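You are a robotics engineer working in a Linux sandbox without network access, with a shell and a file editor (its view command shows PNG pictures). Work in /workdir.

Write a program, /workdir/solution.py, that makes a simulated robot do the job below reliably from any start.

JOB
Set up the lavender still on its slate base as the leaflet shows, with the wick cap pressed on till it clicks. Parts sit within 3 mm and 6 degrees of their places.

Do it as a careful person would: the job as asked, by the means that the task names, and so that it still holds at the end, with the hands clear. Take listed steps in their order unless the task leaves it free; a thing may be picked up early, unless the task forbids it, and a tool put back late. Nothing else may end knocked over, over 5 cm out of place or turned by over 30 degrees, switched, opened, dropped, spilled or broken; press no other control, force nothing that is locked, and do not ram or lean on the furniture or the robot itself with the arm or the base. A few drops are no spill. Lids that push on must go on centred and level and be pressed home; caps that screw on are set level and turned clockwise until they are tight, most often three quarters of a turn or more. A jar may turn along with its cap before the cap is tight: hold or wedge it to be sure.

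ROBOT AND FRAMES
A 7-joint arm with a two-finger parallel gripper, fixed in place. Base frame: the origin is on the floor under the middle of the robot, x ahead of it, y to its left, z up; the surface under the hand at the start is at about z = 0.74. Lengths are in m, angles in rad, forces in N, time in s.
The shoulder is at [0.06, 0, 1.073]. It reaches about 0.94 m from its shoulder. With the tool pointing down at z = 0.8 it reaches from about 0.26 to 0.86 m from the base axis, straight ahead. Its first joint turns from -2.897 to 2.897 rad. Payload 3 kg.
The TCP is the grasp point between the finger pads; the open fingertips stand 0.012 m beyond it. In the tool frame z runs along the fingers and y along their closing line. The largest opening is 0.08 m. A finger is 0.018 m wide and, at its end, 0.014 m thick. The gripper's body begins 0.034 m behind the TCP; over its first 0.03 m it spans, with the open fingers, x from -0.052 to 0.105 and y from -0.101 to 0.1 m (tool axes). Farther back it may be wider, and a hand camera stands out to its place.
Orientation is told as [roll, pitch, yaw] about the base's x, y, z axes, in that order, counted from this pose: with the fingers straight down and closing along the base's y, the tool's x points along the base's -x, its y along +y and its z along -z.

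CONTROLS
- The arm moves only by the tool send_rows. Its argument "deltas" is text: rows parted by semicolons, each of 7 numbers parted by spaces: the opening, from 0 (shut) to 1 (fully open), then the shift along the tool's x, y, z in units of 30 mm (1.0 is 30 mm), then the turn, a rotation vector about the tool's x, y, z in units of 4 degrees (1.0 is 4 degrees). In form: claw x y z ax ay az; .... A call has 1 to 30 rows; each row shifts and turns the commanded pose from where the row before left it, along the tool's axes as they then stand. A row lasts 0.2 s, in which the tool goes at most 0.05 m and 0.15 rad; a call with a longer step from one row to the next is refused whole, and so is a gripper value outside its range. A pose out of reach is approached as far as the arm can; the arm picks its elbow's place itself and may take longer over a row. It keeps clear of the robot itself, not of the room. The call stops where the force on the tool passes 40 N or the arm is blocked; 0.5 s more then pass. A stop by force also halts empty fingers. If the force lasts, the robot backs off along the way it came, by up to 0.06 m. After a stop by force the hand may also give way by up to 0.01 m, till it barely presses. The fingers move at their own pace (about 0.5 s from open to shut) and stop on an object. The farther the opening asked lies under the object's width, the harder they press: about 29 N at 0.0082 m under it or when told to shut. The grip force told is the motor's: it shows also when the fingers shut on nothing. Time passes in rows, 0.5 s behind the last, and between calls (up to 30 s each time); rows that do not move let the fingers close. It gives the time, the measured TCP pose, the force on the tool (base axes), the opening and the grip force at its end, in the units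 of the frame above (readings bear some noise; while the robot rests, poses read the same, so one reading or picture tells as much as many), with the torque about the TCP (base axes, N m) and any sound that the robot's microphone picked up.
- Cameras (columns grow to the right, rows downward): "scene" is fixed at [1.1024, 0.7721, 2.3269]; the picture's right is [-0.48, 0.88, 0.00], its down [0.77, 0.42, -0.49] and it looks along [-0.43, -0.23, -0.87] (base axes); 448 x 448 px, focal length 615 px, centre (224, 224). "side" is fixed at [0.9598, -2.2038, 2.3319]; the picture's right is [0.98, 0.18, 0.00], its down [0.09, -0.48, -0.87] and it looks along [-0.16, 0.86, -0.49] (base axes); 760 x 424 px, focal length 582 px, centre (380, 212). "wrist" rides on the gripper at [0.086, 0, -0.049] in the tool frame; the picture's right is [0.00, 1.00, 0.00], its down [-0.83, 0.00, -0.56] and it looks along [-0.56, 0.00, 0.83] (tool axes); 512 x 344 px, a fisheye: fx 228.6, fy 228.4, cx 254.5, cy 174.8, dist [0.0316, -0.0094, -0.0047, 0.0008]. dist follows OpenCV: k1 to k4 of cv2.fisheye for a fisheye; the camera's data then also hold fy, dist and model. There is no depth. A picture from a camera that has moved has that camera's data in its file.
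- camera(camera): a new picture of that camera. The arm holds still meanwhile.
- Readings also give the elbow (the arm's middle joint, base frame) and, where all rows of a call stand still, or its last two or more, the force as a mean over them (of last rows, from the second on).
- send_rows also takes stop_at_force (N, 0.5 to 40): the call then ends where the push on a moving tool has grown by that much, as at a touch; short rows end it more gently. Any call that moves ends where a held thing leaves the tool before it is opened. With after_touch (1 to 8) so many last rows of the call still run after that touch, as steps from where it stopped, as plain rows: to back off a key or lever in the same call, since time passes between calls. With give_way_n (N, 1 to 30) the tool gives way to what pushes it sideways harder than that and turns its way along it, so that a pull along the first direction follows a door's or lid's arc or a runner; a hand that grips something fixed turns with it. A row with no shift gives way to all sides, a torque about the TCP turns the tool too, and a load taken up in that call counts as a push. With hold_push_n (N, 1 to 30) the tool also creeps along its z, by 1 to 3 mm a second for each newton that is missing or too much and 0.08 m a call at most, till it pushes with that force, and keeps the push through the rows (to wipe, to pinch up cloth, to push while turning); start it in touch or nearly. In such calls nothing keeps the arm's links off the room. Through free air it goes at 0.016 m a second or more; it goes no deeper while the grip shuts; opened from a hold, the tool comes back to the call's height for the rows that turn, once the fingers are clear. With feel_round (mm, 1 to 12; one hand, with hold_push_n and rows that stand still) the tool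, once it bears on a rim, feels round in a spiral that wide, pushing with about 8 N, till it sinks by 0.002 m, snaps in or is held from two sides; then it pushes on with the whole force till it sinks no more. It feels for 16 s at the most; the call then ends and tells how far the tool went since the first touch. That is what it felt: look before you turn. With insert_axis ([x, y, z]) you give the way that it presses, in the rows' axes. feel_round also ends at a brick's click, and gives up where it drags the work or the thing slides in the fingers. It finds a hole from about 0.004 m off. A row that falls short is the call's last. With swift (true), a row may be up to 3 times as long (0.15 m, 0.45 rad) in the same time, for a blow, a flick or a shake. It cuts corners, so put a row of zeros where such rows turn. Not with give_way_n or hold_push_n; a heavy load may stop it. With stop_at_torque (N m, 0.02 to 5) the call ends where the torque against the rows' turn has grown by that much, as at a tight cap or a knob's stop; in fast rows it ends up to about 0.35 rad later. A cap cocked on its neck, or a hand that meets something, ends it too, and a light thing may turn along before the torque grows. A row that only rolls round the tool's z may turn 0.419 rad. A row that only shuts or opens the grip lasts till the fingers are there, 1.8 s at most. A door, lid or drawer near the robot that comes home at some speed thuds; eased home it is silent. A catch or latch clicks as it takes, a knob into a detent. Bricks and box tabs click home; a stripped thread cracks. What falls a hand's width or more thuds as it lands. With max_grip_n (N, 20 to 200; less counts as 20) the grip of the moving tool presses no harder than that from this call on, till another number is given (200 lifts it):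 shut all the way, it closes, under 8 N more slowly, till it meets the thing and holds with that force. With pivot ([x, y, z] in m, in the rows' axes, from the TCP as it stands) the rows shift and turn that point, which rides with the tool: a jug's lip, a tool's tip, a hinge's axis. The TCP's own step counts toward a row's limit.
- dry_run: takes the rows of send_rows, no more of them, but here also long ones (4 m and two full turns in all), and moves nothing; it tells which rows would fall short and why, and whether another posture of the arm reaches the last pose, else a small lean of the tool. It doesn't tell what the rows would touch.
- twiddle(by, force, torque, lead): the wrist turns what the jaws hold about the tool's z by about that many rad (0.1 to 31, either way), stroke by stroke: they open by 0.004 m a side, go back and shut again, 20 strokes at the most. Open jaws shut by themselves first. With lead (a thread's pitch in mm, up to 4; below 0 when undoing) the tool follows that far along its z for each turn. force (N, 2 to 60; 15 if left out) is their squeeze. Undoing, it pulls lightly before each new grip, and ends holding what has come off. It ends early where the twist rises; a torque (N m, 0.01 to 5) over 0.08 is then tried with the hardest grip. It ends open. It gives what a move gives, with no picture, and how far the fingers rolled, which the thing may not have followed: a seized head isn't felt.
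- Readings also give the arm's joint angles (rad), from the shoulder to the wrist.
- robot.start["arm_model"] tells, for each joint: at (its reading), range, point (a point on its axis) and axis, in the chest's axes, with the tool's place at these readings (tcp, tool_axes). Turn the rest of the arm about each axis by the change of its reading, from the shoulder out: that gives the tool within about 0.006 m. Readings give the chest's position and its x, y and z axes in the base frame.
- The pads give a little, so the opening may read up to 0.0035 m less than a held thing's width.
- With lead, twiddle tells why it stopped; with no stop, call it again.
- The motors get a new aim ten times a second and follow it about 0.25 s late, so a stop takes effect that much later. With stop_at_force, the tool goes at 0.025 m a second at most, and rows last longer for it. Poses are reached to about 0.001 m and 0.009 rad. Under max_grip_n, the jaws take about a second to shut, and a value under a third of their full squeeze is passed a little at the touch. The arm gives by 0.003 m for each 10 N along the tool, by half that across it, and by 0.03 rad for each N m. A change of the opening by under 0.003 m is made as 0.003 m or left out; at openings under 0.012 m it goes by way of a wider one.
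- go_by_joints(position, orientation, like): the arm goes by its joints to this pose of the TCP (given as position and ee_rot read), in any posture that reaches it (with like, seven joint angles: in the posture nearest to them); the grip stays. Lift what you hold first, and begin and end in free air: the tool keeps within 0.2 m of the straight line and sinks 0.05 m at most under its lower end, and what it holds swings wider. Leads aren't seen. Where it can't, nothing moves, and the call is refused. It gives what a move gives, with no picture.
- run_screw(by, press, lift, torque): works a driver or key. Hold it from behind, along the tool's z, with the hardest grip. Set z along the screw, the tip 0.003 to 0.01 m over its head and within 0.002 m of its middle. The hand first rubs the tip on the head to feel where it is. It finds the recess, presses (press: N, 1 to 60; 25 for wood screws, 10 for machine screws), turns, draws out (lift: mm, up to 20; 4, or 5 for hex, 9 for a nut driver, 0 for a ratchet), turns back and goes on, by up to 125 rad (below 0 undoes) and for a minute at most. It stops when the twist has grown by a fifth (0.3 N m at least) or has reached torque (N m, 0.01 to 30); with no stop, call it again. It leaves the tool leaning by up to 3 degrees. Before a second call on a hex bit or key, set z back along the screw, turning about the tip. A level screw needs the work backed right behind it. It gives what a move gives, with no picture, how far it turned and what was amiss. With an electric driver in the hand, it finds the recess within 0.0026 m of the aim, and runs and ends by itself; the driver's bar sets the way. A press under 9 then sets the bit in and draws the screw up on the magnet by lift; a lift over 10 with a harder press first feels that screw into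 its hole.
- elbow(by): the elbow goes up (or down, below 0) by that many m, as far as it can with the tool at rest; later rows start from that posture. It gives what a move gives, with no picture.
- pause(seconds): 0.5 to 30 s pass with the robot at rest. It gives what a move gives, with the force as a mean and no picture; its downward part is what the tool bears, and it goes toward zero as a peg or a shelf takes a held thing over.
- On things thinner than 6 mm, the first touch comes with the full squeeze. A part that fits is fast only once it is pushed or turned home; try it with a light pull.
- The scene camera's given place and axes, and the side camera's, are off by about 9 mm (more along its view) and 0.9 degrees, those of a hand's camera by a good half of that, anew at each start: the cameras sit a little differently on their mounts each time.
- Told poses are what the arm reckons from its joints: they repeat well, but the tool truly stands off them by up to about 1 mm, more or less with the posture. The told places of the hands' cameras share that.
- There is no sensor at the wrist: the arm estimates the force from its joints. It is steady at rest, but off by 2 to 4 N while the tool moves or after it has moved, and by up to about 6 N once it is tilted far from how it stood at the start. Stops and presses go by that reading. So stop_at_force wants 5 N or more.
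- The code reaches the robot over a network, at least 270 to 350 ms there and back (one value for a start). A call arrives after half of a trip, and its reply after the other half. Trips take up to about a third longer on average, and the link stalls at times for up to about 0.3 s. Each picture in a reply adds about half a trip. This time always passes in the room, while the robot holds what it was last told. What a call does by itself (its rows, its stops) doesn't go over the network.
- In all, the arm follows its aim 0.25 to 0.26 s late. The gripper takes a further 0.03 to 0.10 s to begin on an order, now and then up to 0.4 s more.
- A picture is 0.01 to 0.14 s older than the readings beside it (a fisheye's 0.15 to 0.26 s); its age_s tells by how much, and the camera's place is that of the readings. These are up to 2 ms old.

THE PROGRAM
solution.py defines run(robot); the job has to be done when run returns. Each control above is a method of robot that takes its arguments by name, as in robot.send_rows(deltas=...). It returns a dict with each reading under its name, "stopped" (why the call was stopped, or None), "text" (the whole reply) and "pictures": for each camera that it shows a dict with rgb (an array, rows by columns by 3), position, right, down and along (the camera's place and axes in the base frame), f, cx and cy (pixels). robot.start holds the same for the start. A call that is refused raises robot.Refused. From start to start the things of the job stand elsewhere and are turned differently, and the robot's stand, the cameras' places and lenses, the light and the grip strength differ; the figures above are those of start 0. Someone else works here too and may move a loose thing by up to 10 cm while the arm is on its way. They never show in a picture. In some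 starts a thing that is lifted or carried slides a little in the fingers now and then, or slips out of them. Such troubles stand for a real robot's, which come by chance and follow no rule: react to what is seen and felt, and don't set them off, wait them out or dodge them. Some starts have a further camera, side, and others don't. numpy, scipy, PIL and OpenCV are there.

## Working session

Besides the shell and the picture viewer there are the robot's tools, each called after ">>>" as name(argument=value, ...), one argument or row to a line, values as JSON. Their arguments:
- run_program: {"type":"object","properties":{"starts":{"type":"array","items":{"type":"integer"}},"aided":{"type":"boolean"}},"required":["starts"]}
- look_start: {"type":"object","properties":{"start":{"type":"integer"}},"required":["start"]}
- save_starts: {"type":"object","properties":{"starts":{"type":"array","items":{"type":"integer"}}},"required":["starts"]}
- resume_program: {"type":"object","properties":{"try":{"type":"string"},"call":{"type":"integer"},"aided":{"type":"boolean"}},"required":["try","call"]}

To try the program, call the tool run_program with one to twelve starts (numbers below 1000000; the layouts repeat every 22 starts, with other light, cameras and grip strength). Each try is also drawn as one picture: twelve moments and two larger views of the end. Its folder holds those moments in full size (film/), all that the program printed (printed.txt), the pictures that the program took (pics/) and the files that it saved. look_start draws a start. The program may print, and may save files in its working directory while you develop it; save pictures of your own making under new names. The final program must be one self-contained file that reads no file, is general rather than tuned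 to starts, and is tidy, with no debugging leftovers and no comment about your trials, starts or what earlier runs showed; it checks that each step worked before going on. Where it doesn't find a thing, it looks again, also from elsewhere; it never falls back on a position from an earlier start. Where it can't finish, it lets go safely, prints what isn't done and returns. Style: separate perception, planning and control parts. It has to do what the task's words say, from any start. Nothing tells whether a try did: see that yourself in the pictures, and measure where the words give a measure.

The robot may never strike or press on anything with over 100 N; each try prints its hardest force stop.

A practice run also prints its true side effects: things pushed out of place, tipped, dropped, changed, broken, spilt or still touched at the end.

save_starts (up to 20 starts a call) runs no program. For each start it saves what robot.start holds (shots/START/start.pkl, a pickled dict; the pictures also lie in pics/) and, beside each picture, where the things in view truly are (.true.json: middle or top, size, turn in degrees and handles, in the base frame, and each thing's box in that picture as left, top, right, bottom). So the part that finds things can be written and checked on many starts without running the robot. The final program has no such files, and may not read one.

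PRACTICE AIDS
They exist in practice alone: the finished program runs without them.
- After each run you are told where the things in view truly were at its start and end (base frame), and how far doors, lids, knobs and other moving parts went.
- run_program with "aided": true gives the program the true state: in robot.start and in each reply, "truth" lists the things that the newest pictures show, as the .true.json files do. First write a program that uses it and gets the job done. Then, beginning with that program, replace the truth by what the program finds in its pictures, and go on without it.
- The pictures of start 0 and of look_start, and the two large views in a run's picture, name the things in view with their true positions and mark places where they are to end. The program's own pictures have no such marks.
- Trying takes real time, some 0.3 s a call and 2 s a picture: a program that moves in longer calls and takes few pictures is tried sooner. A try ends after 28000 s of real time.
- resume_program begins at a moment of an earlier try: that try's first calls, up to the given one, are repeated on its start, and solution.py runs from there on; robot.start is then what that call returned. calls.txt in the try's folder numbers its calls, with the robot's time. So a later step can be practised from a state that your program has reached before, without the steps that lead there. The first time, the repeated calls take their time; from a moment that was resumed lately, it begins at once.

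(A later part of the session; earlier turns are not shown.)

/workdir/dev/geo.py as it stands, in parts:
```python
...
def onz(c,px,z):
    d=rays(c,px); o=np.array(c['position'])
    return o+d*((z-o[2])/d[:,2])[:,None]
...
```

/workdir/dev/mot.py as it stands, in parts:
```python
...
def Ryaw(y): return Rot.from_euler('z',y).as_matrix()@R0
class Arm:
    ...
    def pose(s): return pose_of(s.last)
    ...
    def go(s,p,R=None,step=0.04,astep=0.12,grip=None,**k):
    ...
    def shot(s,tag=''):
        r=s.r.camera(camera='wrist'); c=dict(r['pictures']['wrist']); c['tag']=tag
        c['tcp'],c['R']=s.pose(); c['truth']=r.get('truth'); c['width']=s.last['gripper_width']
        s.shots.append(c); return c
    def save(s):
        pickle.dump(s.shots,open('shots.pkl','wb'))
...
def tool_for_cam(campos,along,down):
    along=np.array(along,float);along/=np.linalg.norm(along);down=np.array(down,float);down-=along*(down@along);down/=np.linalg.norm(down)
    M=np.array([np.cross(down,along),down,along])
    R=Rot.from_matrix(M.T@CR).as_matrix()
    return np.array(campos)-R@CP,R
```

View /workdir/view/leaf_all.png

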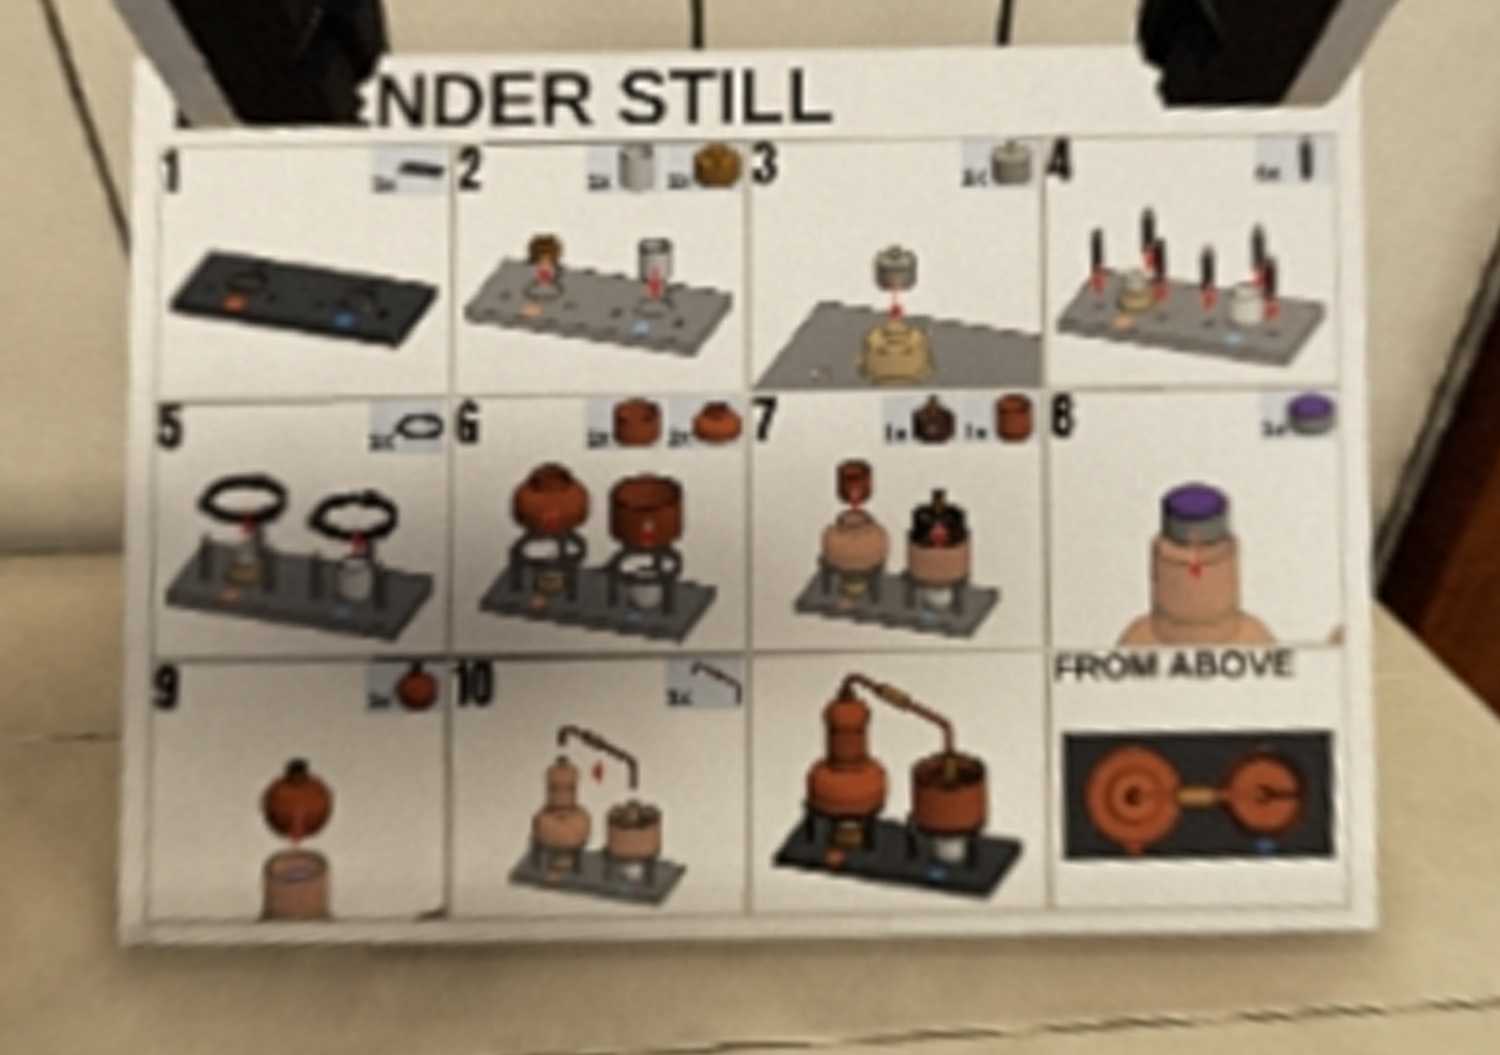

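View /workdir/view/leaf10.png

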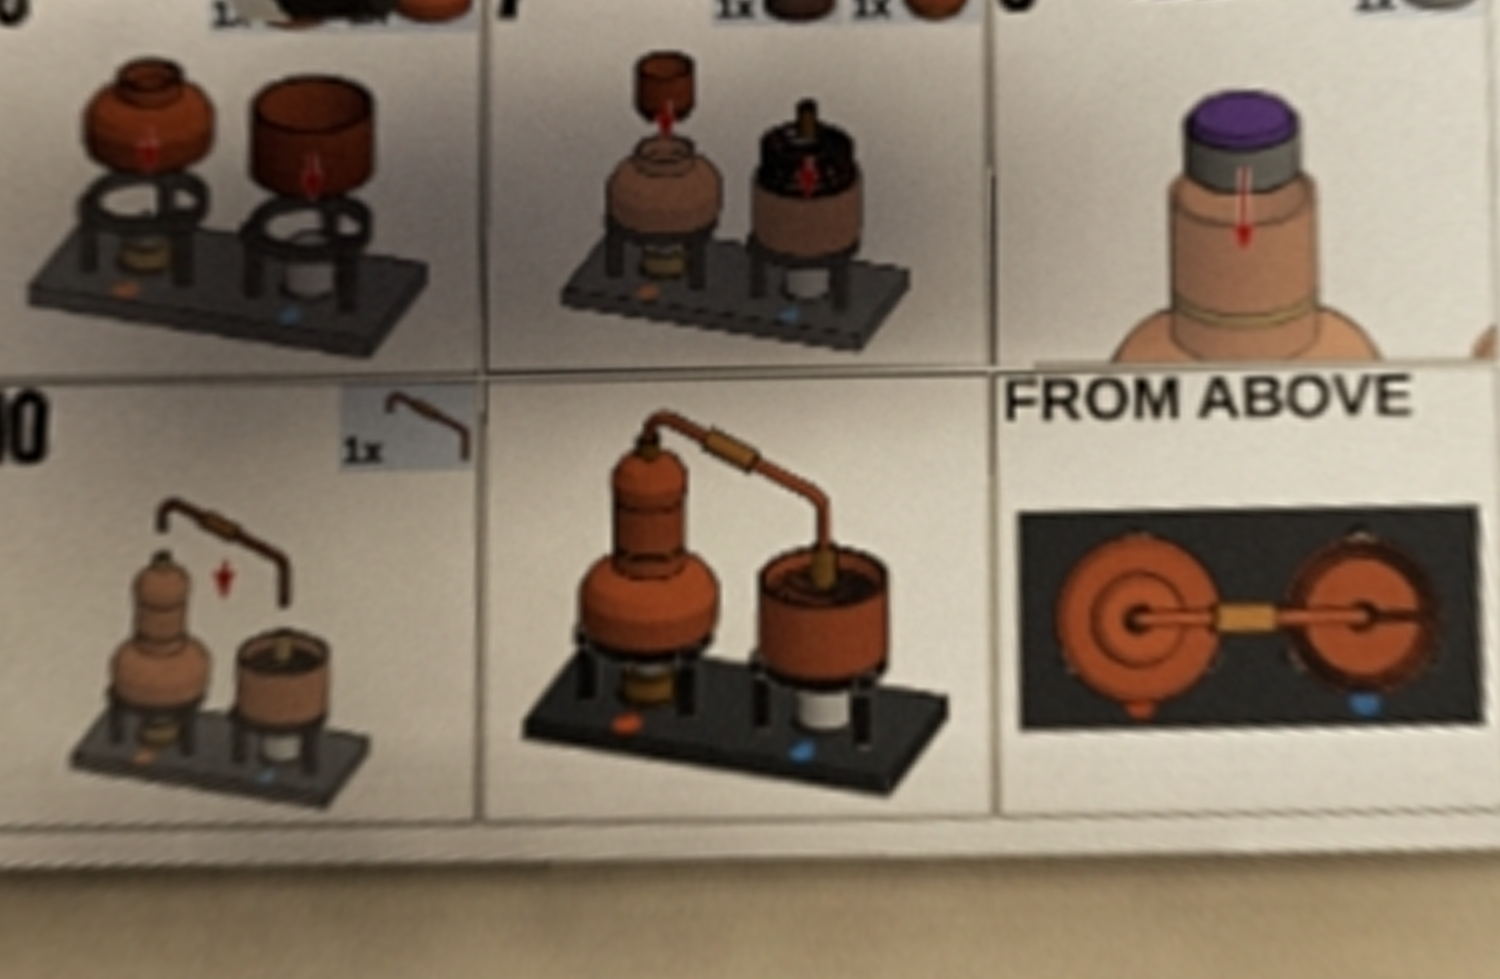

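View /workdir/view/leaf6.png

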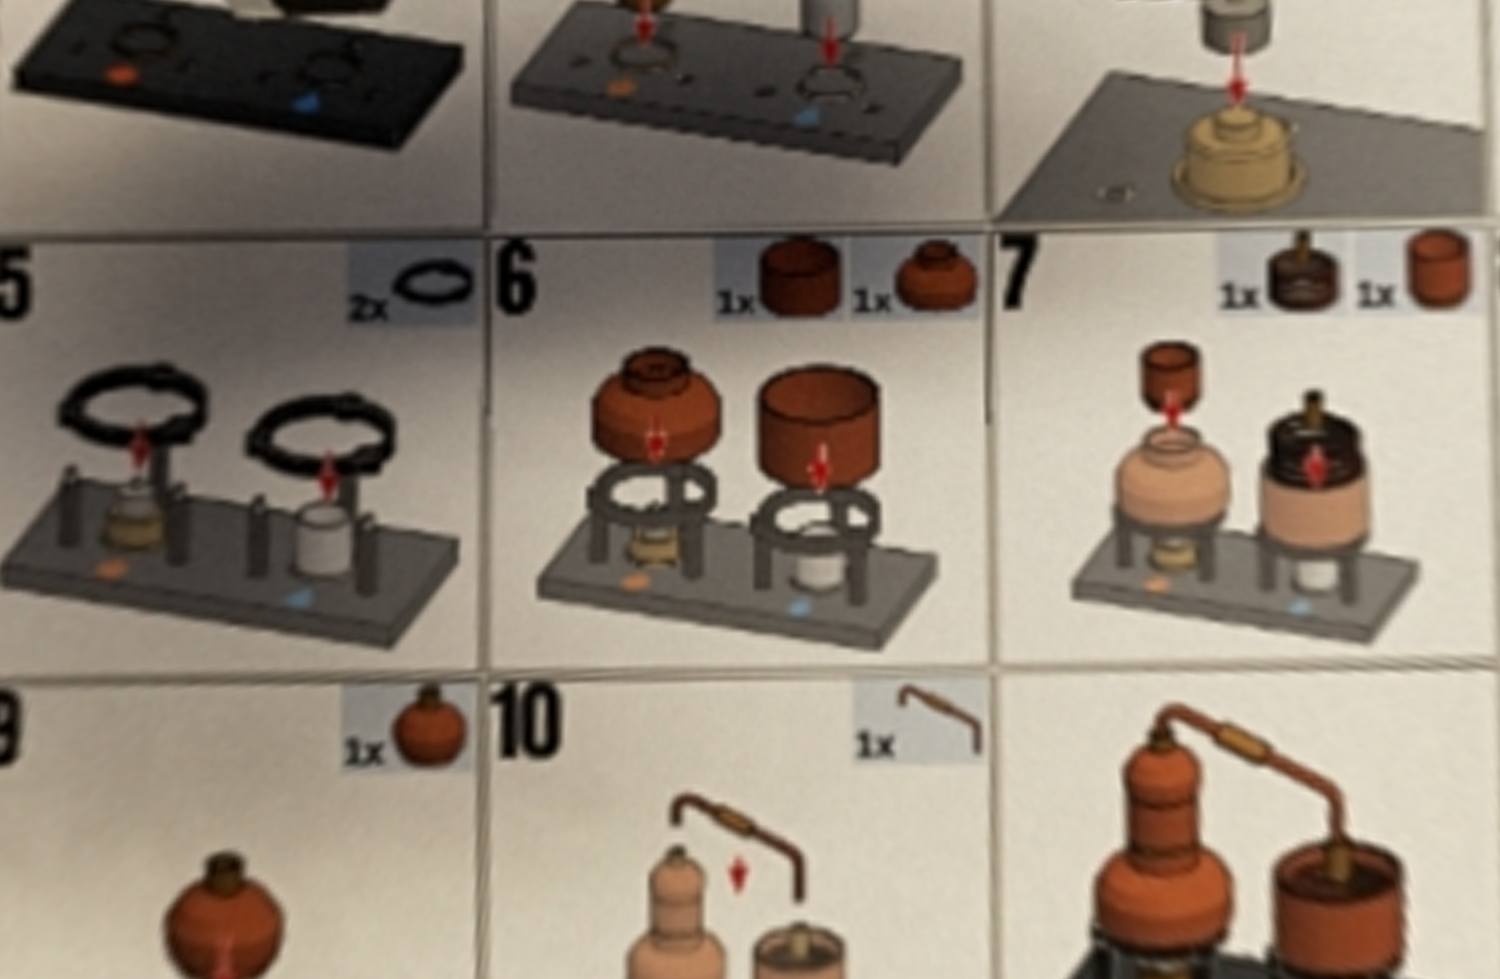

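```bash
cd /workdir && cat > dev/e2.py <<'EOF'
def look(a,target,dist,elev,az,tag,zmin=0.0):
    e=np.radians(elev)
    along=np.array([np.cos(az)*np.cos(e),np.sin(az)*np.cos(e),-np.sin(e)])
    down=np.array([np.cos(az)*np.sin(e),np.sin(az)*np.sin(e),np.cos(e)])
    p,R=tool_for_cam(np.array(target)-dist*along,along,down)
    p[2]=max(p[2],zmin)
    a.go(p,R); return a.shot(tag)
def run(robot):
    a=Arm(robot)
    S=np.array([0.445,0.445,0.76])
    for az,d,e in [(0.8,0.3,56),(0.8,0.18,56),(-0.5,0.2,56),(-0.5,0.2,85),(2.0,0.2,56),(2.0,0.26,75),(0.8,0.2,88)]:
        look(a,S,d,e,az,'slate')
    u=np.array([0.7071,-0.7071,0])
    for s in (-1,1):
        look(a,S+s*0.07*u,0.13,60,0.8,'station')
        look(a,S+s*0.07*u,0.12,88,0.8,'station')
    a.go(a.pose()[0]+[0,0,0.1])
    parts=[('burner',[0.347,0.274,0.755],0.7),('cart',[0.382,0.338,0.753],0.8),('beaker',[0.275,0.413,0.761],1.0),('cap',[0.2,0.57,0.752],1.2),('legs',[0.111,0.52,0.79],1.2),('ring',[0.167,0.676,0.747],1.3),
      ('pipe',[0.41,0.76,0.81],0.8),('ring',[0.57,0.557,0.747],0.8),('column',[0.443,0.265,0.766],0.6),('boiler',[0.595,0.241,0.777],0.4),('coil',[0.72,0.30,0.783],0.4),('head',[0.773,0.174,0.77],0.1),('bucket',[0.562,0.043,0.775],0.0)]
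    for n,c,az in parts:
        big=n in('legs','pipe','boiler','coil','bucket','head')
        p=a.pose()[0]; a.go([c[0],c[1],0.95],Ryaw(az))
        look(a,c,0.18 if big else 0.14,88,az,n)
        look(a,c,0.18 if big else 0.14,56,az,n)
        look(a,c,0.2 if big else 0.16,25,az,n,0.89 if big else 0.85)
        a.go([c[0],c[1],0.95],Ryaw(az))
    a.save()
EOF
python3 -c "
import sys;sys.path.insert(0,'dev')
from geo import *
import pickle
np.set_printoptions(precision=3,suppress=True)
d=pickle.load(open('shots/0/start.pkl','rb'));P=d['pictures']
w=P['wrist'];s=P['side']
print('cap',onz(w,[(1023/3,22/3)],0.755),'pipe',onz(w,[(1255/3,372/3)],0.75),'coil',onz(w,[(602/3,735/3)],0.775), 'beaker',onz(w,[(706/3,132/3)],0.782))
"
```

```text
cap [[0.206 0.572 0.755]] pipe [[0.396 0.776 0.75 ]] coil [[0.722 0.302 0.775]] beaker [[0.275 0.411 0.782]]
```

```bash
cd /workdir && cat dev/geo.py dev/mot.py dev/e2.py > solution.py
```

```text
(no output)
```

>>> run_program(
  starts=[0],
  aided=true,
)

```text
start 0: the program ran to its end; ended at 146 s after 127 calls; force stops 0; side effects: none; picture: runs/004_start0/film.png
truly, at the start (base frame, m): slate base middle [0.445, 0.445, 0.751], turned -45.0 degrees; iron leg middle [0.066, 0.529, 0.785], turned -40.0 degrees; iron leg middle [0.097, 0.503, 0.785], turned -40.0 degrees; iron leg middle [0.128, 0.478, 0.785], turned -40.0 degrees; iron leg middle [0.094, 0.563, 0.785], turned -40.0 degrees; iron leg middle [0.125, 0.537, 0.785], turned -40.0 degrees; iron leg middle [0.156, 0.512, 0.785], turned -40.0 degrees; trivet ring middle [0.57, 0.557, 0.747], turned -56.0 degrees; trivet ring middle [0.167, 0.676, 0.747], turned -53.0 degrees; spirit burner middle [0.347, 0.274, 0.755], turned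 -140.0 degrees; small beaker middle [0.275, 0.413, 0.761], turned -58.0 degrees; copper boiler middle [0.595, 0.241, 0.777], turned -44.0 degrees; copper column middle [0.443, 0.265, 0.766], turned -130.0 degrees; lavender cartridge middle [0.382, 0.338, 0.753], turned -99.0 degrees; onion head middle [0.773, 0.174, 0.77], turned -69.0 degrees; cooling bucket middle [0.562, 0.043, 0.775], turned 105.0 degrees
truly, at the end (base frame, m): slate base middle [0.417, 0.491, 0.751], turned -45.0 degrees; iron leg middle [0.066, 0.529, 0.785], turned -40.0 degrees; iron leg middle [0.097, 0.503, 0.785], turned -40.0 degrees; iron leg middle [0.128, 0.478, 0.785], turned -40.0 degrees; iron leg middle [0.094, 0.563, 0.785], turned -40.0 degrees; iron leg middle [0.125, 0.537, 0.785], turned -40.0 degrees; iron leg middle [0.156, 0.512, 0.785], turned -40.0 degrees; trivet ring middle [0.57, 0.557, 0.747], turned -56.0 degrees; trivet ring middle [0.167, 0.676, 0.747], turned -53.0 degrees; spirit burner middle [0.347, 0.274, 0.755], turned -140.0 degrees; small beaker middle [0.275, 0.413, 0.761], turned -58.0 degrees; copper boiler middle [0.595, 0.241, 0.777], turned -44.0 degrees; copper column middle [0.443, 0.265, 0.766], turned -130.0 degrees; lavender cartridge middle [0.382, 0.338, 0.753], turned -99.0 degrees; onion head middle [0.773, 0.174, 0.77], turned -69.0 degrees; cooling bucket middle [0.562, 0.043, 0.775], turned 105.0 degrees
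20.1
go [0.72 0.3  0.95] err [-178.2  -82.6  -42.4] [  9.21 -19.87  -0.07] F [0.0, -1.5, 1.6] w 0.08 0.1 j [2.852, -0.545, -2.175, 2.044, 2.154, -0.572, -2.222] t 121.3
go [0.7571 0.3157 0.8755] err [-214.3  -99.1   32.3] [ 21.8  -49.7   -0.29] F [-0.2, -1.3, 0.9] w 0.08 0.1 j [2.848, -0.545, -2.175, 2.044, 2.154, -0.571, -2.225] t 122.3
go [0.7063 0.2942 0.8828] err [-161.2  -76.8   23.4] [  9.76 -19.92  -0.09] F [-1.1, -2.4, 0.0] w 0.08 0.1 j [2.843, -0.56, -2.169, 2.032, 2.154, -0.574, -2.234] t 124.0
go [0.6442 0.268  0.89  ] err [-83.5 -43.2  14. ] [-1.62  7.3   0.28] F [0.3, -2.8, -0.6] w 0.08 0.1 j [2.873, -0.59, -2.19, 1.993, 2.108, -0.569, -2.206] t 125.7
go [0.72 0.3  0.95] err [-157.4  -76.4  -45.8] [ 10.38 -20.99  -0.09] F [-0.9, -3.4, 0.0] w 0.08 0.1 j [2.868, -0.595, -2.189, 1.988, 2.107, -0.572, -2.211] t 127.5
go [0.773 0.174 0.95 ] err [-208.    48.4  -45.5] [  7.71 -22.25  16.76] F [-0.6, -2.3, -0.7] w 0.08 0.0 j [2.852, -0.607, -2.176, 1.979, 2.114, -0.576, -2.229] t 128.7
go [0.8131 0.178  0.8625] err [-246.3   43.2   42. ] [ 15.53 -53.65  15.07] F [-0.4, -1.5, -1.2] w 0.08 0.0 j [2.847, -0.613, -2.173, 1.974, 2.112, -0.579, -2.234] t 129.8
go [0.7582 0.1725 0.8698] err [-188.6   46.2   33.7] [  8.12 -22.37  16.66] F [-0.3, -2.1, -1.6] w 0.08 0.2 j [2.854, -0.609, -2.194, 1.958, 2.15, -0.565, -2.276] t 131.5
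go [0.6911 0.1658 0.89  ] err [-92.8  38.4   9.6] [ 0.68  5.39 13.08] F [-0.4, -2.6, -0.3] w 0.08 0.0 j [2.861, -0.641, -2.225, 1.929, 2.035, -0.565, -2.147] t 133.4
go [0.773 0.174 0.95 ] err [-172.4   28.1  -49.3] [  7.35 -24.39  12.44] F [0.1, -2.8, -0.4] w 0.08 0.0 j [2.845, -0.658, -2.21, 1.913, 2.044, -0.579, -2.171] t 135.1
go [0.562 0.043 0.95 ] err [ 35.  145.6 -45.9] [  6.18 -23.05  16.47] F [-0.5, -3.2, -0.2] w 0.08 0.1 j [2.857, -0.62, -2.269, 1.888, 2.203, -0.569, -2.299] t 136.2
go [0.6023 0.043  0.8675] err [ -6.4 142.6  35.5] [ 10.59 -54.45  14.49] F [-1.4, -2.4, 0.3] w 0.08 0.1 j [2.847, -0.627, -2.262, 1.887, 2.206, -0.579, -2.309] t 137.3
go [0.5471 0.043  0.8748] err [ 41.1 122.2  23.7] [  5.99 -20.14  14.  ] F [-0.4, -2.8, -1.6] w 0.08 0.1 j [2.85, -0.599, -2.332, 1.88, 2.354, -0.574, -2.423] t 139.0
go [0.4797 0.043  0.89  ] err [-0.7 -0.9 -0.4] [-0.1  -0.14 -0.06] F [0.3, -2.3, 0.1] w 0.08 0.1 j [2.201, -0.166, -1.881, 2.868, 0.785, -0.429, -0.546] t 142.1
go [0.562 0.043 0.95 ] err [0.5 1.9 0.3] [-0.11 -0.    0.11] F [-2.2, -1.9, -0.9] w 0.08 0.0 j [1.995, -0.136, -1.906, 2.353, -0.192, 0.752, 0.227] t 145.7
```

```bash
cd /workdir && cut -c1-200 runs/004_start0/printed.txt | awk '{print NR": "$0}' | sed -e 's/F \[[^]]*\] w [0-9.]* [0-9.]*//' | head -70; cat > dev/mont.py <<'EOF'
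import sys,pickle,cv2,numpy as np
def mont(ims,cols,fn):
    h=max(i.shape[0] for i in ims);w=max(i.shape[1] for i in ims)
    rows=(len(ims)+cols-1)//cols
    M=np.zeros((rows*h,cols*w,3),np.uint8)
    for k,i in enumerate(ims): M[k//cols*h:k//cols*h+i.shape[0],k%cols*w:k%cols*w+i.shape[1]]=i
    cv2.imwrite(fn,M[...,::-1])
def lab(im,t):
    im=np.ascontiguousarray(im).copy();cv2.putText(im,str(t),(5,18),0,0.55,(255,255,0),1,cv2.LINE_AA);return im
if __name__=='__main__':
    S=pickle.load(open(sys.argv[1],'rb'));a,b=int(sys.argv[2]),int(sys.argv[3])
    mont([lab(c['rgb'],f"{i} {c['tag']}") for i,c in list(enumerate(S))[a:b]],3,'view/m.png')
EOF
python3 dev/mont.py runs/004_start0/shots.pkl 0 12
```

```text
1: go [0.3879 0.3862 0.9593] err [-0.1 -0.1  0.7] [0.18 0.06 0.23]  j [0.915, 0.033, -0.049, 2.339, 0.007, 0.773, 0.058] t 2.1
2: go [0.4346 0.4343 0.8598] err [ 0.4 -0.  -1. ] [-0.02  0.02 -0.34]  j [0.894, 0.398, -0.035, 2.131, 0.023, 0.62, 0.049] t 4.5
3: go [0.4221 0.4575 0.8764] err [-0.  -0.1  0.4] [ 0.08 -0.08  0.17]  j [1.155, 0.393, -0.257, 2.096, 0.164, 0.668, 1.286] t 8.4
4: go [0.4745 0.4289 0.8745] err [-0.4  0.3  0.6] [-0.02 -0.04 -0.17]  j [0.775, 0.517, -0.098, 1.869, 0.604, 1.054, 0.803] t 10.8
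5: go [0.4558 0.4213 0.8764] err [-0.4 -0.2 -0.6] [-0.23 -0.11  0.4 ]  j [0.679, 0.374, 0.14, 2.117, -0.098, 0.66, -1.121] t 16.7
6: go [0.4459 0.4429 0.9365] err [ 1.1 -1.  -0.1] [ 0.17  0.08 -0.29]  j [0.859, 0.365, 0.075, 1.918, -0.367, 1.058, -0.85] t 18.8
7: go [0.4726 0.4734 0.8725] err [-0.5  1.4  0.2] [-0.3   0.02  0.07]  j [0.883, 0.857, -0.052, 1.246, 0.056, 1.607, 0.023] t 22.6
8: go [0.4074 0.5068 0.8173] err [ 0.3 -0.2  0.6] [-0.03  0.02 -0.11]  j [0.998, 0.595, -0.033, 1.902, 0.047, 0.717, 0.136] t 24.9
9: go [0.425  0.5249 0.7926] err [-0.6  0.5 -0.4] [0.09 0.25 0.13]  j [0.951, 1.021, -0.017, 1.162, 0.091, 1.518, 0.103] t 27.5
10: go [0.5064 0.4078 0.8173] err [-0.7 -0.4 -0.3] [ 0.18 -0.34  0.35]  j [0.819, 0.572, -0.079, 1.953, 0.058, 0.688, -0.101] t 30.1
11: go [0.524  0.4259 0.7926] err [ 0.9 -0.3  0.8] [ 0.09  0.25 -0.1 ]  j [0.798, 0.99, -0.073, 1.22, 0.033, 1.497, -0.072] t 32.7
12: go [0.5249 0.4256 0.8934] err [-0.3  0.4 -0.8] [ 0.04 -0.04 -0.06]  j [0.822, 0.836, -0.11, 1.232, 0.047, 1.639, -0.082] t 34.9
13: go [0.347 0.274 0.95 ] err [-1.   0.9  1. ] [-0.11 -0.32 -0.23]  j [0.864, -0.26, -0.101, 2.705, -0.049, 0.695, 0.108] t 37.2
14: go [0.3789 0.3009 0.8076] err [-0.1 -0.2 -0.4] [-0.22  0.11  0.06]  j [0.867, 0.456, -0.12, 2.168, 0.086, 1.093, -0.017] t 39.2
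15: go [0.3527 0.2788 0.8217] err [-0.   0.1  0.9] [-0.03 -0.14  0.  ]  j [0.899, 0.147, -0.126, 2.704, 0.056, 0.297, 0.021] t 41.7
16: go [0.3118 0.2443 0.85  ] err [ 0.   0.2 -0.4] [ 0.1   0.42 -0.02]  j [2.588, 0.475, -1.447, 2.812, 2.4, 0.295, -1.799] t 46.4
17: go [0.347 0.274 0.95 ] err [-11.9 -11.  -32.8] [ 6.66 -7.72  0.07]  j [2.859, -0.265, -1.929, 2.36, 2.604, -0.574, -2.506] t 48.9
18: go [0.382 0.338 0.95 ] err [-46.1 -74.5 -33. ] [ 7.03 -7.39 -5.76]  j [2.861, -0.271, -1.93, 2.356, 2.601, -0.576, -2.505] t 50.0
19: go [0.411  0.3679 0.8056] err [ -75.1 -104.3  110.4] [ 29.02 -31.02  -5.54]  j [2.866, -0.272, -1.936, 2.356, 2.595, -0.574, -2.501] t 51.2
20: go [0.3872 0.3434 0.8197] err [-50.  -78.1  93.5] [ 7.7  -7.28 -5.26]  j [2.871, -0.288, -1.941, 2.354, 2.583, -0.567, -2.501] t 52.9
21: go [0.3499 0.305  0.85  ] err [-2.  -7.1 11.1] [-2.28  2.46 -0.72]  j [2.861, -0.461, -1.847, 2.793, 1.025, -0.567, -0.988] t 55.5
22: go [0.382 0.338 0.95 ] err [-23.9 -29.3 -61.5] [ 14.11 -13.35  -0.45]  j [2.857, -0.515, -1.78, 2.471, 1.833, -0.572, -1.822] t 57.7
23: go [0.275 0.413 0.95 ] err [  81.4 -102.8  -59.5] [ 15.4 -11.9 -11.8]  j [2.857, -0.513, -1.773, 2.468, 1.843, -0.578, -1.827] t 58.8
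24: go [0.2975 0.4481 0.8136] err [  58.3 -138.6   76. ] [ 40.45 -31.48 -10.85]  j [2.862, -0.511, -1.784, 2.457, 1.876, -0.571, -1.868] t 59.9
25: go [0.279  0.4193 0.8277] err [  76.3 -108.8   61.9] [ 15.36 -11.53 -11.27]  j [2.866, -0.511, -1.784, 2.456, 1.874, -0.571, -1.864] t 61.7
26: go [0.2501 0.3743 0.85  ] err [ 87.2 -54.7  34.4] [-7.48  6.87 -9.35]  j [2.862, -0.534, -1.731, 2.538, 1.71, -0.576, -1.686] t 63.4
27: go [0.275 0.413 0.95 ] err [ 61.  -92.2 -63.8] [ 16.99 -11.77  -9.39]  j [2.862, -0.536, -1.726, 2.534, 1.717, -0.579, -1.689] t 65.1
28: go [0.2  0.57 0.95] err [ 135.  -247.9  -63. ] [ 18.57  -9.72 -20.35]  j [2.85, -0.538, -1.714, 2.536, 1.721, -0.572, -1.7] t 66.2
29: go [0.2151 0.6088 0.8046] err [ 119.1 -285.3   82.5] [ 45.86 -26.27 -19.66]  j [2.855, -0.55, -1.717, 2.522, 1.744, -0.581, -1.726] t 67.4
30: go [0.2027 0.577  0.8187] err [ 130.4 -253.6   68.4] [ 18.48  -9.35 -19.83]  j [2.854, -0.55, -1.714, 2.524, 1.742, -0.581, -1.733] t 69.0
31: go [0.1833 0.5271 0.85  ] err [ 147.4 -201.    37.1] [ -7.84   6.33 -19.18]  j [2.864, -0.539, -1.716, 2.534, 1.723, -0.572, -1.709] t 70.6
32: go [0.2  0.57 0.95] err [ 129.4 -242.6  -61.3] [ 18.7   -9.47 -19.43]  j [2.864, -0.539, -1.709, 2.531, 1.731, -0.576, -1.712] t 72.3
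33: go [0.111 0.52  0.95 ] err [ 216.7 -192.   -60.2] [ 18.72  -8.98 -19.19]  j [2.852, -0.55, -1.695, 2.527, 1.747, -0.579, -1.733] t 73.5
34: go [0.1256 0.5575 0.8825] err [ 200.2 -228.6    7.5] [ 46.58 -25.64 -18.44]  j [2.859, -0.536, -1.698, 2.529, 1.754, -0.569, -1.73] t 74.5
35: go [0.1056 0.5061 0.8898] err [ 218.2 -176.7    0.6] [ 18.67  -8.64 -18.67]  j [2.857, -0.553, -1.693, 2.519, 1.772, -0.583, -1.759] t 76.2
36: go [0.0812 0.4433 0.89  ] err [ 225.4 -107.7    2.2] [ -7.21   6.63 -17.29]  j [2.862, -0.534, -1.651, 2.569, 1.71, -0.574, -1.656] t 78.0
37: go [0.111 0.52  0.95 ] err [ 193.3 -183.7  -56.9] [ 19.54  -8.73 -17.24]  j [2.859, -0.536, -1.641, 2.571, 1.714, -0.576, -1.663] t 79.7
38: go [0.167 0.676 0.95 ] err [ 136.6 -338.7  -55.7] [ 20.01  -7.77 -22.91]  j [2.859, -0.539, -1.639, 2.567, 1.719, -0.579, -1.667] t 80.8
39: go [0.1781 0.7162 0.7996] err [ 124.8 -378.2   94.7] [ 49.16 -21.93 -21.82]  j [2.855, -0.55, -1.634, 2.562, 1.728, -0.581, -1.686] t 81.9
40: go [0.169  0.6832 0.8137] err [ 133.3 -344.2   80.9] [ 20.39  -7.44 -22.49]  j [2.859, -0.55, -1.637, 2.56, 1.728, -0.581, -1.684] t 83.5
41: go [0.1547 0.6316 0.85  ] err [ 146.4 -290.8   44.5] [ -7.32   6.77 -21.73]  j [2.861, -0.552, -1.635, 2.56, 1.726, -0.578, -1.686] t 85.3
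42: go [0.167 0.676 0.95 ] err [ 133.7 -334.   -54.5] [ 20.4   -6.96 -22.25]  j [2.861, -0.553, -1.632, 2.557, 1.73, -0.581, -1.689] t 87.0
43: go [0.41 0.76 0.95] err [-108.9 -417.7  -53.3] [ 17.93 -11.72   6.07]  j [2.861, -0.548, -1.632, 2.552, 1.742, -0.578, -1.7] t 88.1
44: go [0.4381 0.7889 0.9025] err [-135.9 -446.    -5.9] [ 42.23 -32.95   4.84]  j [2.864, -0.55, -1.635, 2.548, 1.744, -0.579, -1.703] t 89.2
45: go [0.3996 0.7493 0.9098] err [ -97.2 -405.2  -12.3] [ 18.5  -11.74   5.96]  j [2.855, -0.553, -1.63, 2.546, 1.745, -0.576, -1.707] t 91.0
46: go [0.3527 0.701  0.8964] err [ -50.3 -356.9    1.1] [-4.94  8.56  6.91]  j [2.855, -0.553, -1.63, 2.546, 1.744, -0.576, -1.707] t 92.8
47: go [0.41 0.76 0.95] err [-106.9 -413.7  -50.7] [ 18.3  -11.57   5.97]  j [2.861, -0.557, -1.632, 2.536, 1.756, -0.581, -1.721] t 94.5
48: go [0.57  0.557 0.95 ] err [-263.7 -210.   -49.6] [ 18.6  -10.98   5.87]  j [2.855, -0.553, -1.639, 2.513, 1.798, -0.567, -1.773] t 95.6
49: go [0.599  0.5869 0.7996] err [-292.8 -239.9  100.7] [ 42.85 -32.25   4.36]  j [2.857, -0.555, -1.639, 2.513, 1.798, -0.567, -1.772] t 96.8
50: go [0.5752 0.5624 0.8137] err [-267.  -215.2   86.6] [ 18.76 -11.11   5.86]  j [2.855, -0.56, -1.642, 2.508, 1.799, -0.571, -1.78] t 98.4
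51: go [0.5379 0.524  0.85  ] err [-227.  -175.3   50.1] [-4.68  9.19  6.97]  j [2.862, -0.569, -1.651, 2.498, 1.799, -0.576, -1.791] t 100.1
52: go [0.57  0.557 0.95 ] err [-256.6 -208.3  -48.7] [ 18.68 -10.89   5.89]  j [2.857, -0.576, -1.651, 2.491, 1.805, -0.583, -1.805] t 101.8
53: go [0.443 0.265 0.95 ] err [-103.8   65.7  -38.9] [ 14.56 -10.46  13.92]  j [2.857, -0.501, -1.754, 2.353, 2.149, -0.571, -2.162] t 103.1
54: go [0.4774 0.2885 0.8186] err [-137.5   41.2   92.4] [ 35.67 -34.22  11.97]  j [2.854, -0.517, -1.752, 2.346, 2.154, -0.585, -2.175] t 104.2
55: go [0.4492 0.2692 0.8327] err [-106.2   57.2   76.6] [ 14.4  -10.28  13.45]  j [2.855, -0.504, -1.768, 2.347, 2.164, -0.572, -2.182] t 106.0
56: go [0.405 0.239 0.85 ] err [-0.1 -0.6 -0.1] [-0.12  0.79  0.15]  j [2.859, -0.377, -2.124, 2.857, 0.627, -0.564, -0.625] t 108.8
57: go [0.443 0.265 0.95 ] err [-29.5 -19.8 -77.6] [ 13.74 -19.48  -0.2 ]  j [2.85, -0.267, -1.991, 2.651, 1.429, -0.319, -1.293] t 111.1
58: go [0.595 0.241 0.95 ] err [-128.     1.9  -55.8] [  8.56 -14.75   7.99]  j [2.857, -0.503, -2.089, 2.182, 2.215, -0.567, -2.271] t 112.9
59: go [0.6321 0.2567 0.8695] err [-164.4  -15.    24.8] [ 23.18 -43.54   7.28]  j [2.852, -0.503, -2.087, 2.183, 2.215, -0.567, -2.271] t 114.0
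60: go [0.5813 0.2352 0.8768] err [-111.7    5.4   17.8] [  8.68 -14.99   7.99]  j [2.847, -0.508, -2.086, 2.18, 2.213, -0.569, -2.276] t 115.7
61: go [0.5192 0.209  0.89  ] err [-0.4  0.1 -1.2] [ 0.02  0.47 -0.23]  j [2.836, -0.37, -2.168, 2.491, 1.281, -0.396, -1.208] t 117.9
62: go [0.595 0.241 0.95 ] err [-54.5 -24.1 -43. ] [ 9.170e+00 -2.001e+01  2.000e-02]  j [2.855, -0.538, -2.18, 2.053, 2.154, -0.565, -2.218] t 120.1
63: go [0.72 0.3  0.95] err [-178.2  -82.6  -42.4] [  9.21 -19.87  -0.07]  j [2.852, -0.545, -2.175, 2.044, 2.154, -0.572, -2.222] t 121.3
64: go [0.7571 0.3157 0.8755] err [-214.3  -99.1   32.3] [ 21.8  -49.7   -0.29]  j [2.848, -0.545, -2.175, 2.044, 2.154, -0.571, -2.225] t 122.3
65: go [0.7063 0.2942 0.8828] err [-161.2  -76.8   23.4] [  9.76 -19.92  -0.09]  j [2.843, -0.56, -2.169, 2.032, 2.154, -0.574, -2.234] t 124.0
66: go [0.6442 0.268  0.89  ] err [-83.5 -43.2  14. ] [-1.62  7.3   0.28]  j [2.873, -0.59, -2.19, 1.993, 2.108, -0.569, -2.206] t 125.7
67: go [0.72 0.3  0.95] err [-157.4  -76.4  -45.8] [ 10.38 -20.99  -0.09]  j [2.868, -0.595, -2.189, 1.988, 2.107, -0.572, -2.211] t 127.5
68: go [0.773 0.174 0.95 ] err [-208.    48.4  -45.5] [  7.71 -22.25  16.76]  j [2.852, -0.607, -2.176, 1.979, 2.114, -0.576, -2.229] t 128.7
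69: go [0.8131 0.178  0.8625] err [-246.3   43.2   42. ] [ 15.53 -53.65  15.07]  j [2.847, -0.613, -2.173, 1.974, 2.112, -0.579, -2.234] t 129.8
70: go [0.7582 0.1725 0.8698] err [-188.6   46.2   33.7] [  8.12 -22.37  16.66]  j [2.854, -0.609, -2.194, 1.958, 2.15, -0.565, -2.276] t 131.5
```

View /workdir/view/m.png

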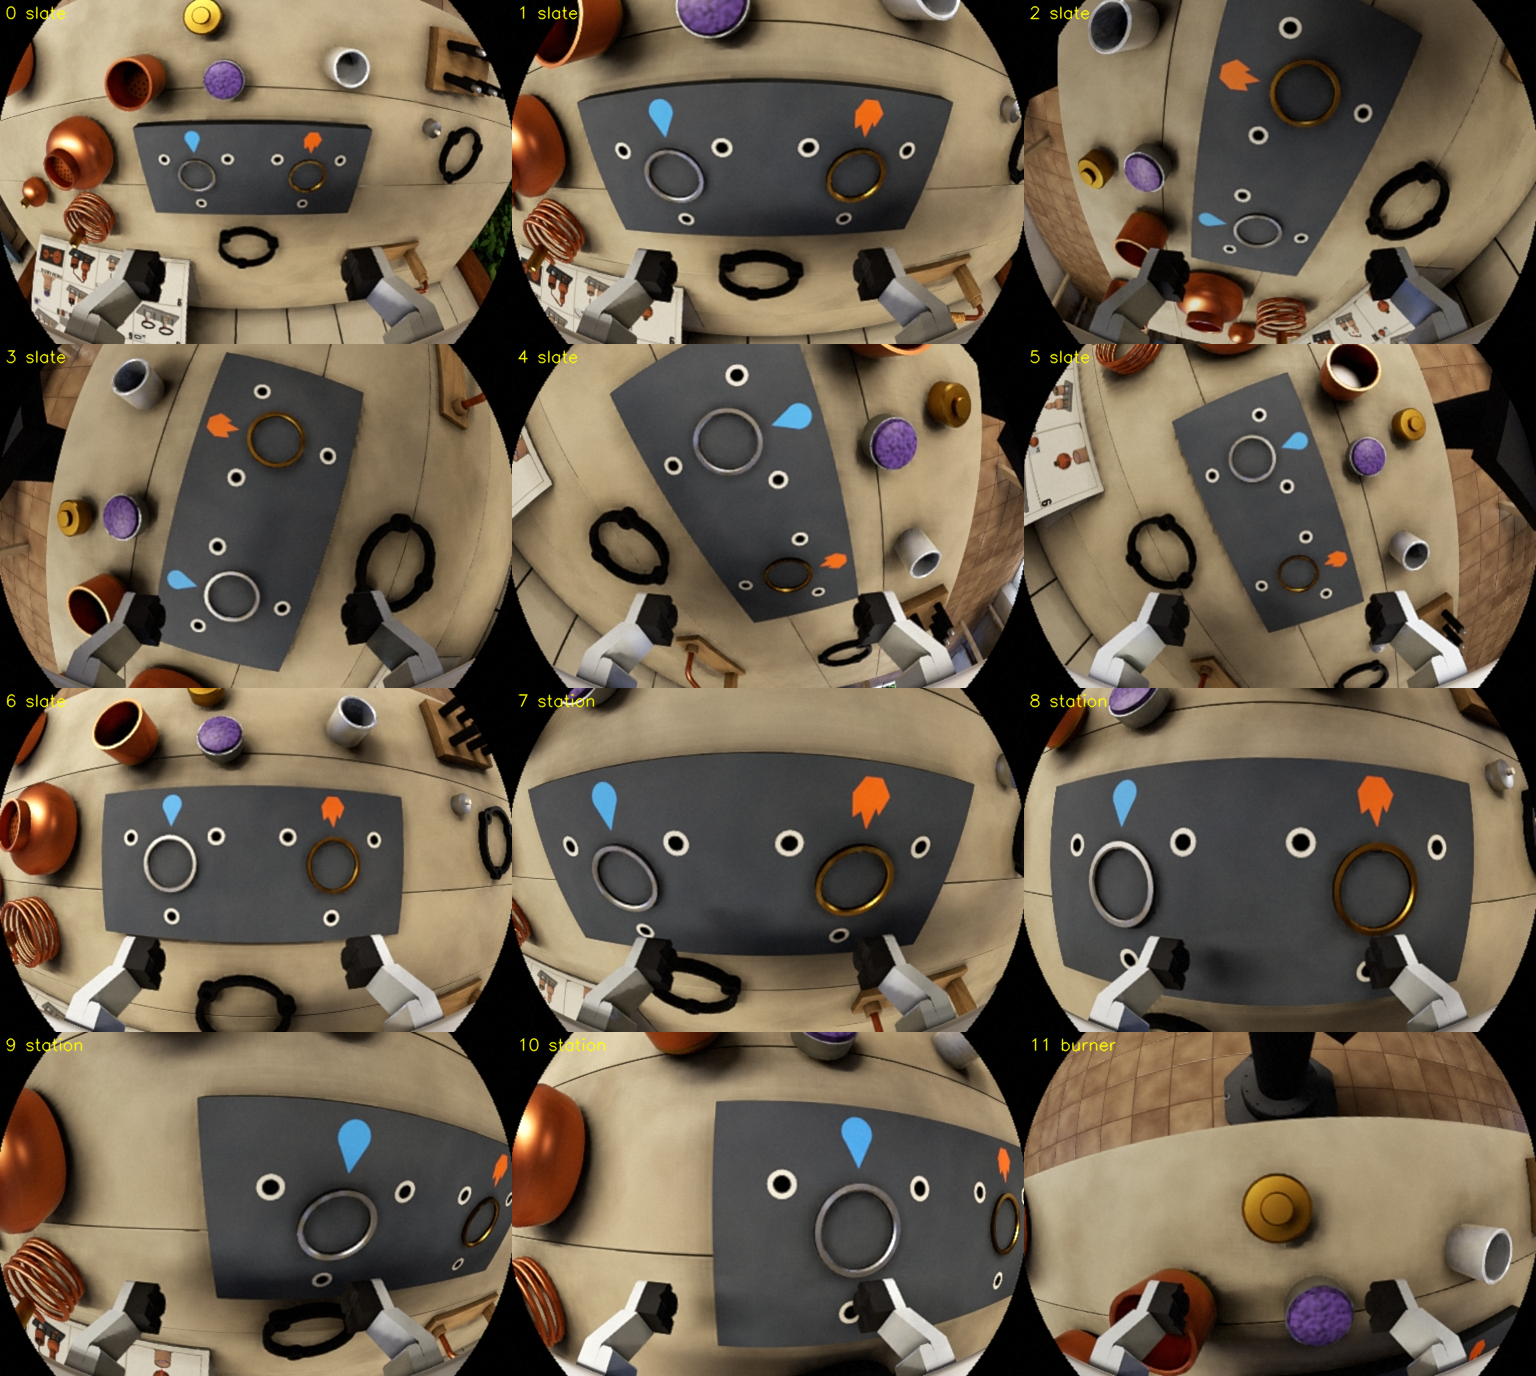

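```bash
cd /workdir && python3 - <<'EOF'
import json,glob,numpy as np,collections
D=collections.defaultdict(list)
for s in range(20):
    seen={}
    for f in sorted(glob.glob(f'shots/{s}/pics/*.true.json')):
        for t in json.load(open(f))['things']: seen[(t['name'],tuple(t['centre']))]=t
    for k,t in seen.items(): D[k[0]].append(t['centre'][:2]+[t['yaw']])
for k,v in D.items():
    v=np.array(v); r=np.hypot(v[:,0]-0.06,v[:,1]); az=np.degrees(np.arctan2(v[:,1],v[:,0]-0.06))
    print(f'{k:20s} n={len(v)} r {r.min():.2f}-{r.max():.2f} az {az.min():.0f}..{az.max():.0f} x {v[:,0].min():.2f}..{v[:,0].max():.2f} y {v[:,1].min():.2f}..{v[:,1].max():.2f}')
EOF
cat > dev/e2.py <<'EOF'
def look(a,target,dist,elev,az,tag,zmin=0.0):
    e=np.radians(elev)
    along=np.array([np.cos(az)*np.cos(e),np.sin(az)*np.cos(e),-np.sin(e)])
    down=np.array([np.cos(az)*np.sin(e),np.sin(az)*np.sin(e),np.cos(e)])
    p,R=tool_for_cam(np.array(target)-dist*along,along,down)
    p[2]=max(p[2],zmin)
    a.go(p,R); return a.shot(tag)
def run(robot):
    a=Arm(robot)
    S=np.array([0.445,0.445,0.76])
    look(a,S,0.2,70,0.8,'slate')
    look(a,S,0.13,70,0.8,'slate')
    S=np.array([0.417,0.491,0.76])
    for az,d,e in [(0.8,0.3,56),(0.8,0.18,56),(-0.8,0.2,56),(-0.8,0.2,85),(0.8,0.2,88),(2.4,0.2,56),(2.4,0.26,75),(3.9,0.2,56),(3.9,0.16,30),(2.4,0.3,56)]:
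        look(a,S,d,e,az,'slate',0.84)
    parts=[('burner',[0.347,0.274,0.755]),('cart',[0.382,0.338,0.753]),('beaker',[0.275,0.413,0.761]),('cap',[0.206,0.572,0.752]),('legs',[0.111,0.52,0.79]),('ring',[0.167,0.676,0.747]),
      ('pipe',[0.40,0.775,0.81]),('ring',[0.57,0.557,0.747]),('column',[0.443,0.265,0.766]),('boiler',[0.595,0.241,0.777]),('coil',[0.722,0.302,0.783]),('head',[0.773,0.174,0.77]),('bucket',[0.562,0.043,0.775])]
    for n,c in parts:
        az=np.arctan2(c[1],c[0]-0.06); r=np.hypot(c[1],c[0]-0.06)
        big=n in('legs','pipe','boiler','coil','bucket','head')
        a.go([c[0],c[1],0.97],Ryaw(az))
        look(a,c,0.17 if big else 0.13,88,az,n)
        look(a,c,0.17 if big else 0.13,58,az,n)
        if r>0.64:
            look(a,c,0.19 if big else 0.15,22,az,n,0.87 if big else 0.82)
            a.go([c[0],c[1],0.97],Ryaw(az))
        else:
            a.go([c[0],c[1],0.95],Ryaw(az+1.5))
            a.go([c[0],c[1],0.95],Ryaw(az+3.0))
            look(a,c,0.19 if big else 0.15,22,az+3.0,n,0.87 if big else 0.83)
            a.go([c[0],c[1],0.95],Ryaw(az+3.0))
            a.go([c[0],c[1],0.95],Ryaw(az+1.5))
    a.save()
EOF
cat dev/geo.py dev/mot.py dev/e2.py > solution.py
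```

```text
slate base           n=20 r 0.55-0.76 az 39..59 x 0.40..0.59 y 0.38..0.60
iron leg             n=107 r 0.43-0.69 az 66..96 x 0.00..0.28 y 0.40..0.69
trivet ring          n=40 r 0.60-0.86 az 48..103 x -0.09..0.57 y 0.54..0.84
spirit burner        n=20 r 0.37-0.78 az 28..83 x 0.14..0.54 y 0.17..0.65
small beaker         n=20 r 0.38-0.86 az 27..80 x 0.14..0.69 y 0.28..0.67
copper boiler        n=20 r 0.50-0.83 az 18..36 x 0.49..0.77 y 0.18..0.43
copper column        n=20 r 0.34-0.78 az 12..56 x 0.32..0.69 y 0.14..0.48
lavender cartridge   n=20 r 0.41-0.80 az 19..63 x 0.25..0.76 y 0.23..0.60
onion head           n=20 r 0.36-0.84 az 5..39 x 0.40..0.86 y 0.05..0.46
cooling bucket       n=20 r 0.50-0.75 az -7..17 x 0.56..0.80 y -0.09..0.21
cooling coil         n=4 r 0.73-0.76 az 15..25 x 0.73..0.80 y 0.18..0.31
swan neck pipe       n=2 r 0.90-0.91 az 65..69 x 0.39..0.44 y 0.83..0.84
wick cap             n=2 r 0.43-0.43 az 44..53 x 0.32..0.37 y 0.30..0.34
```

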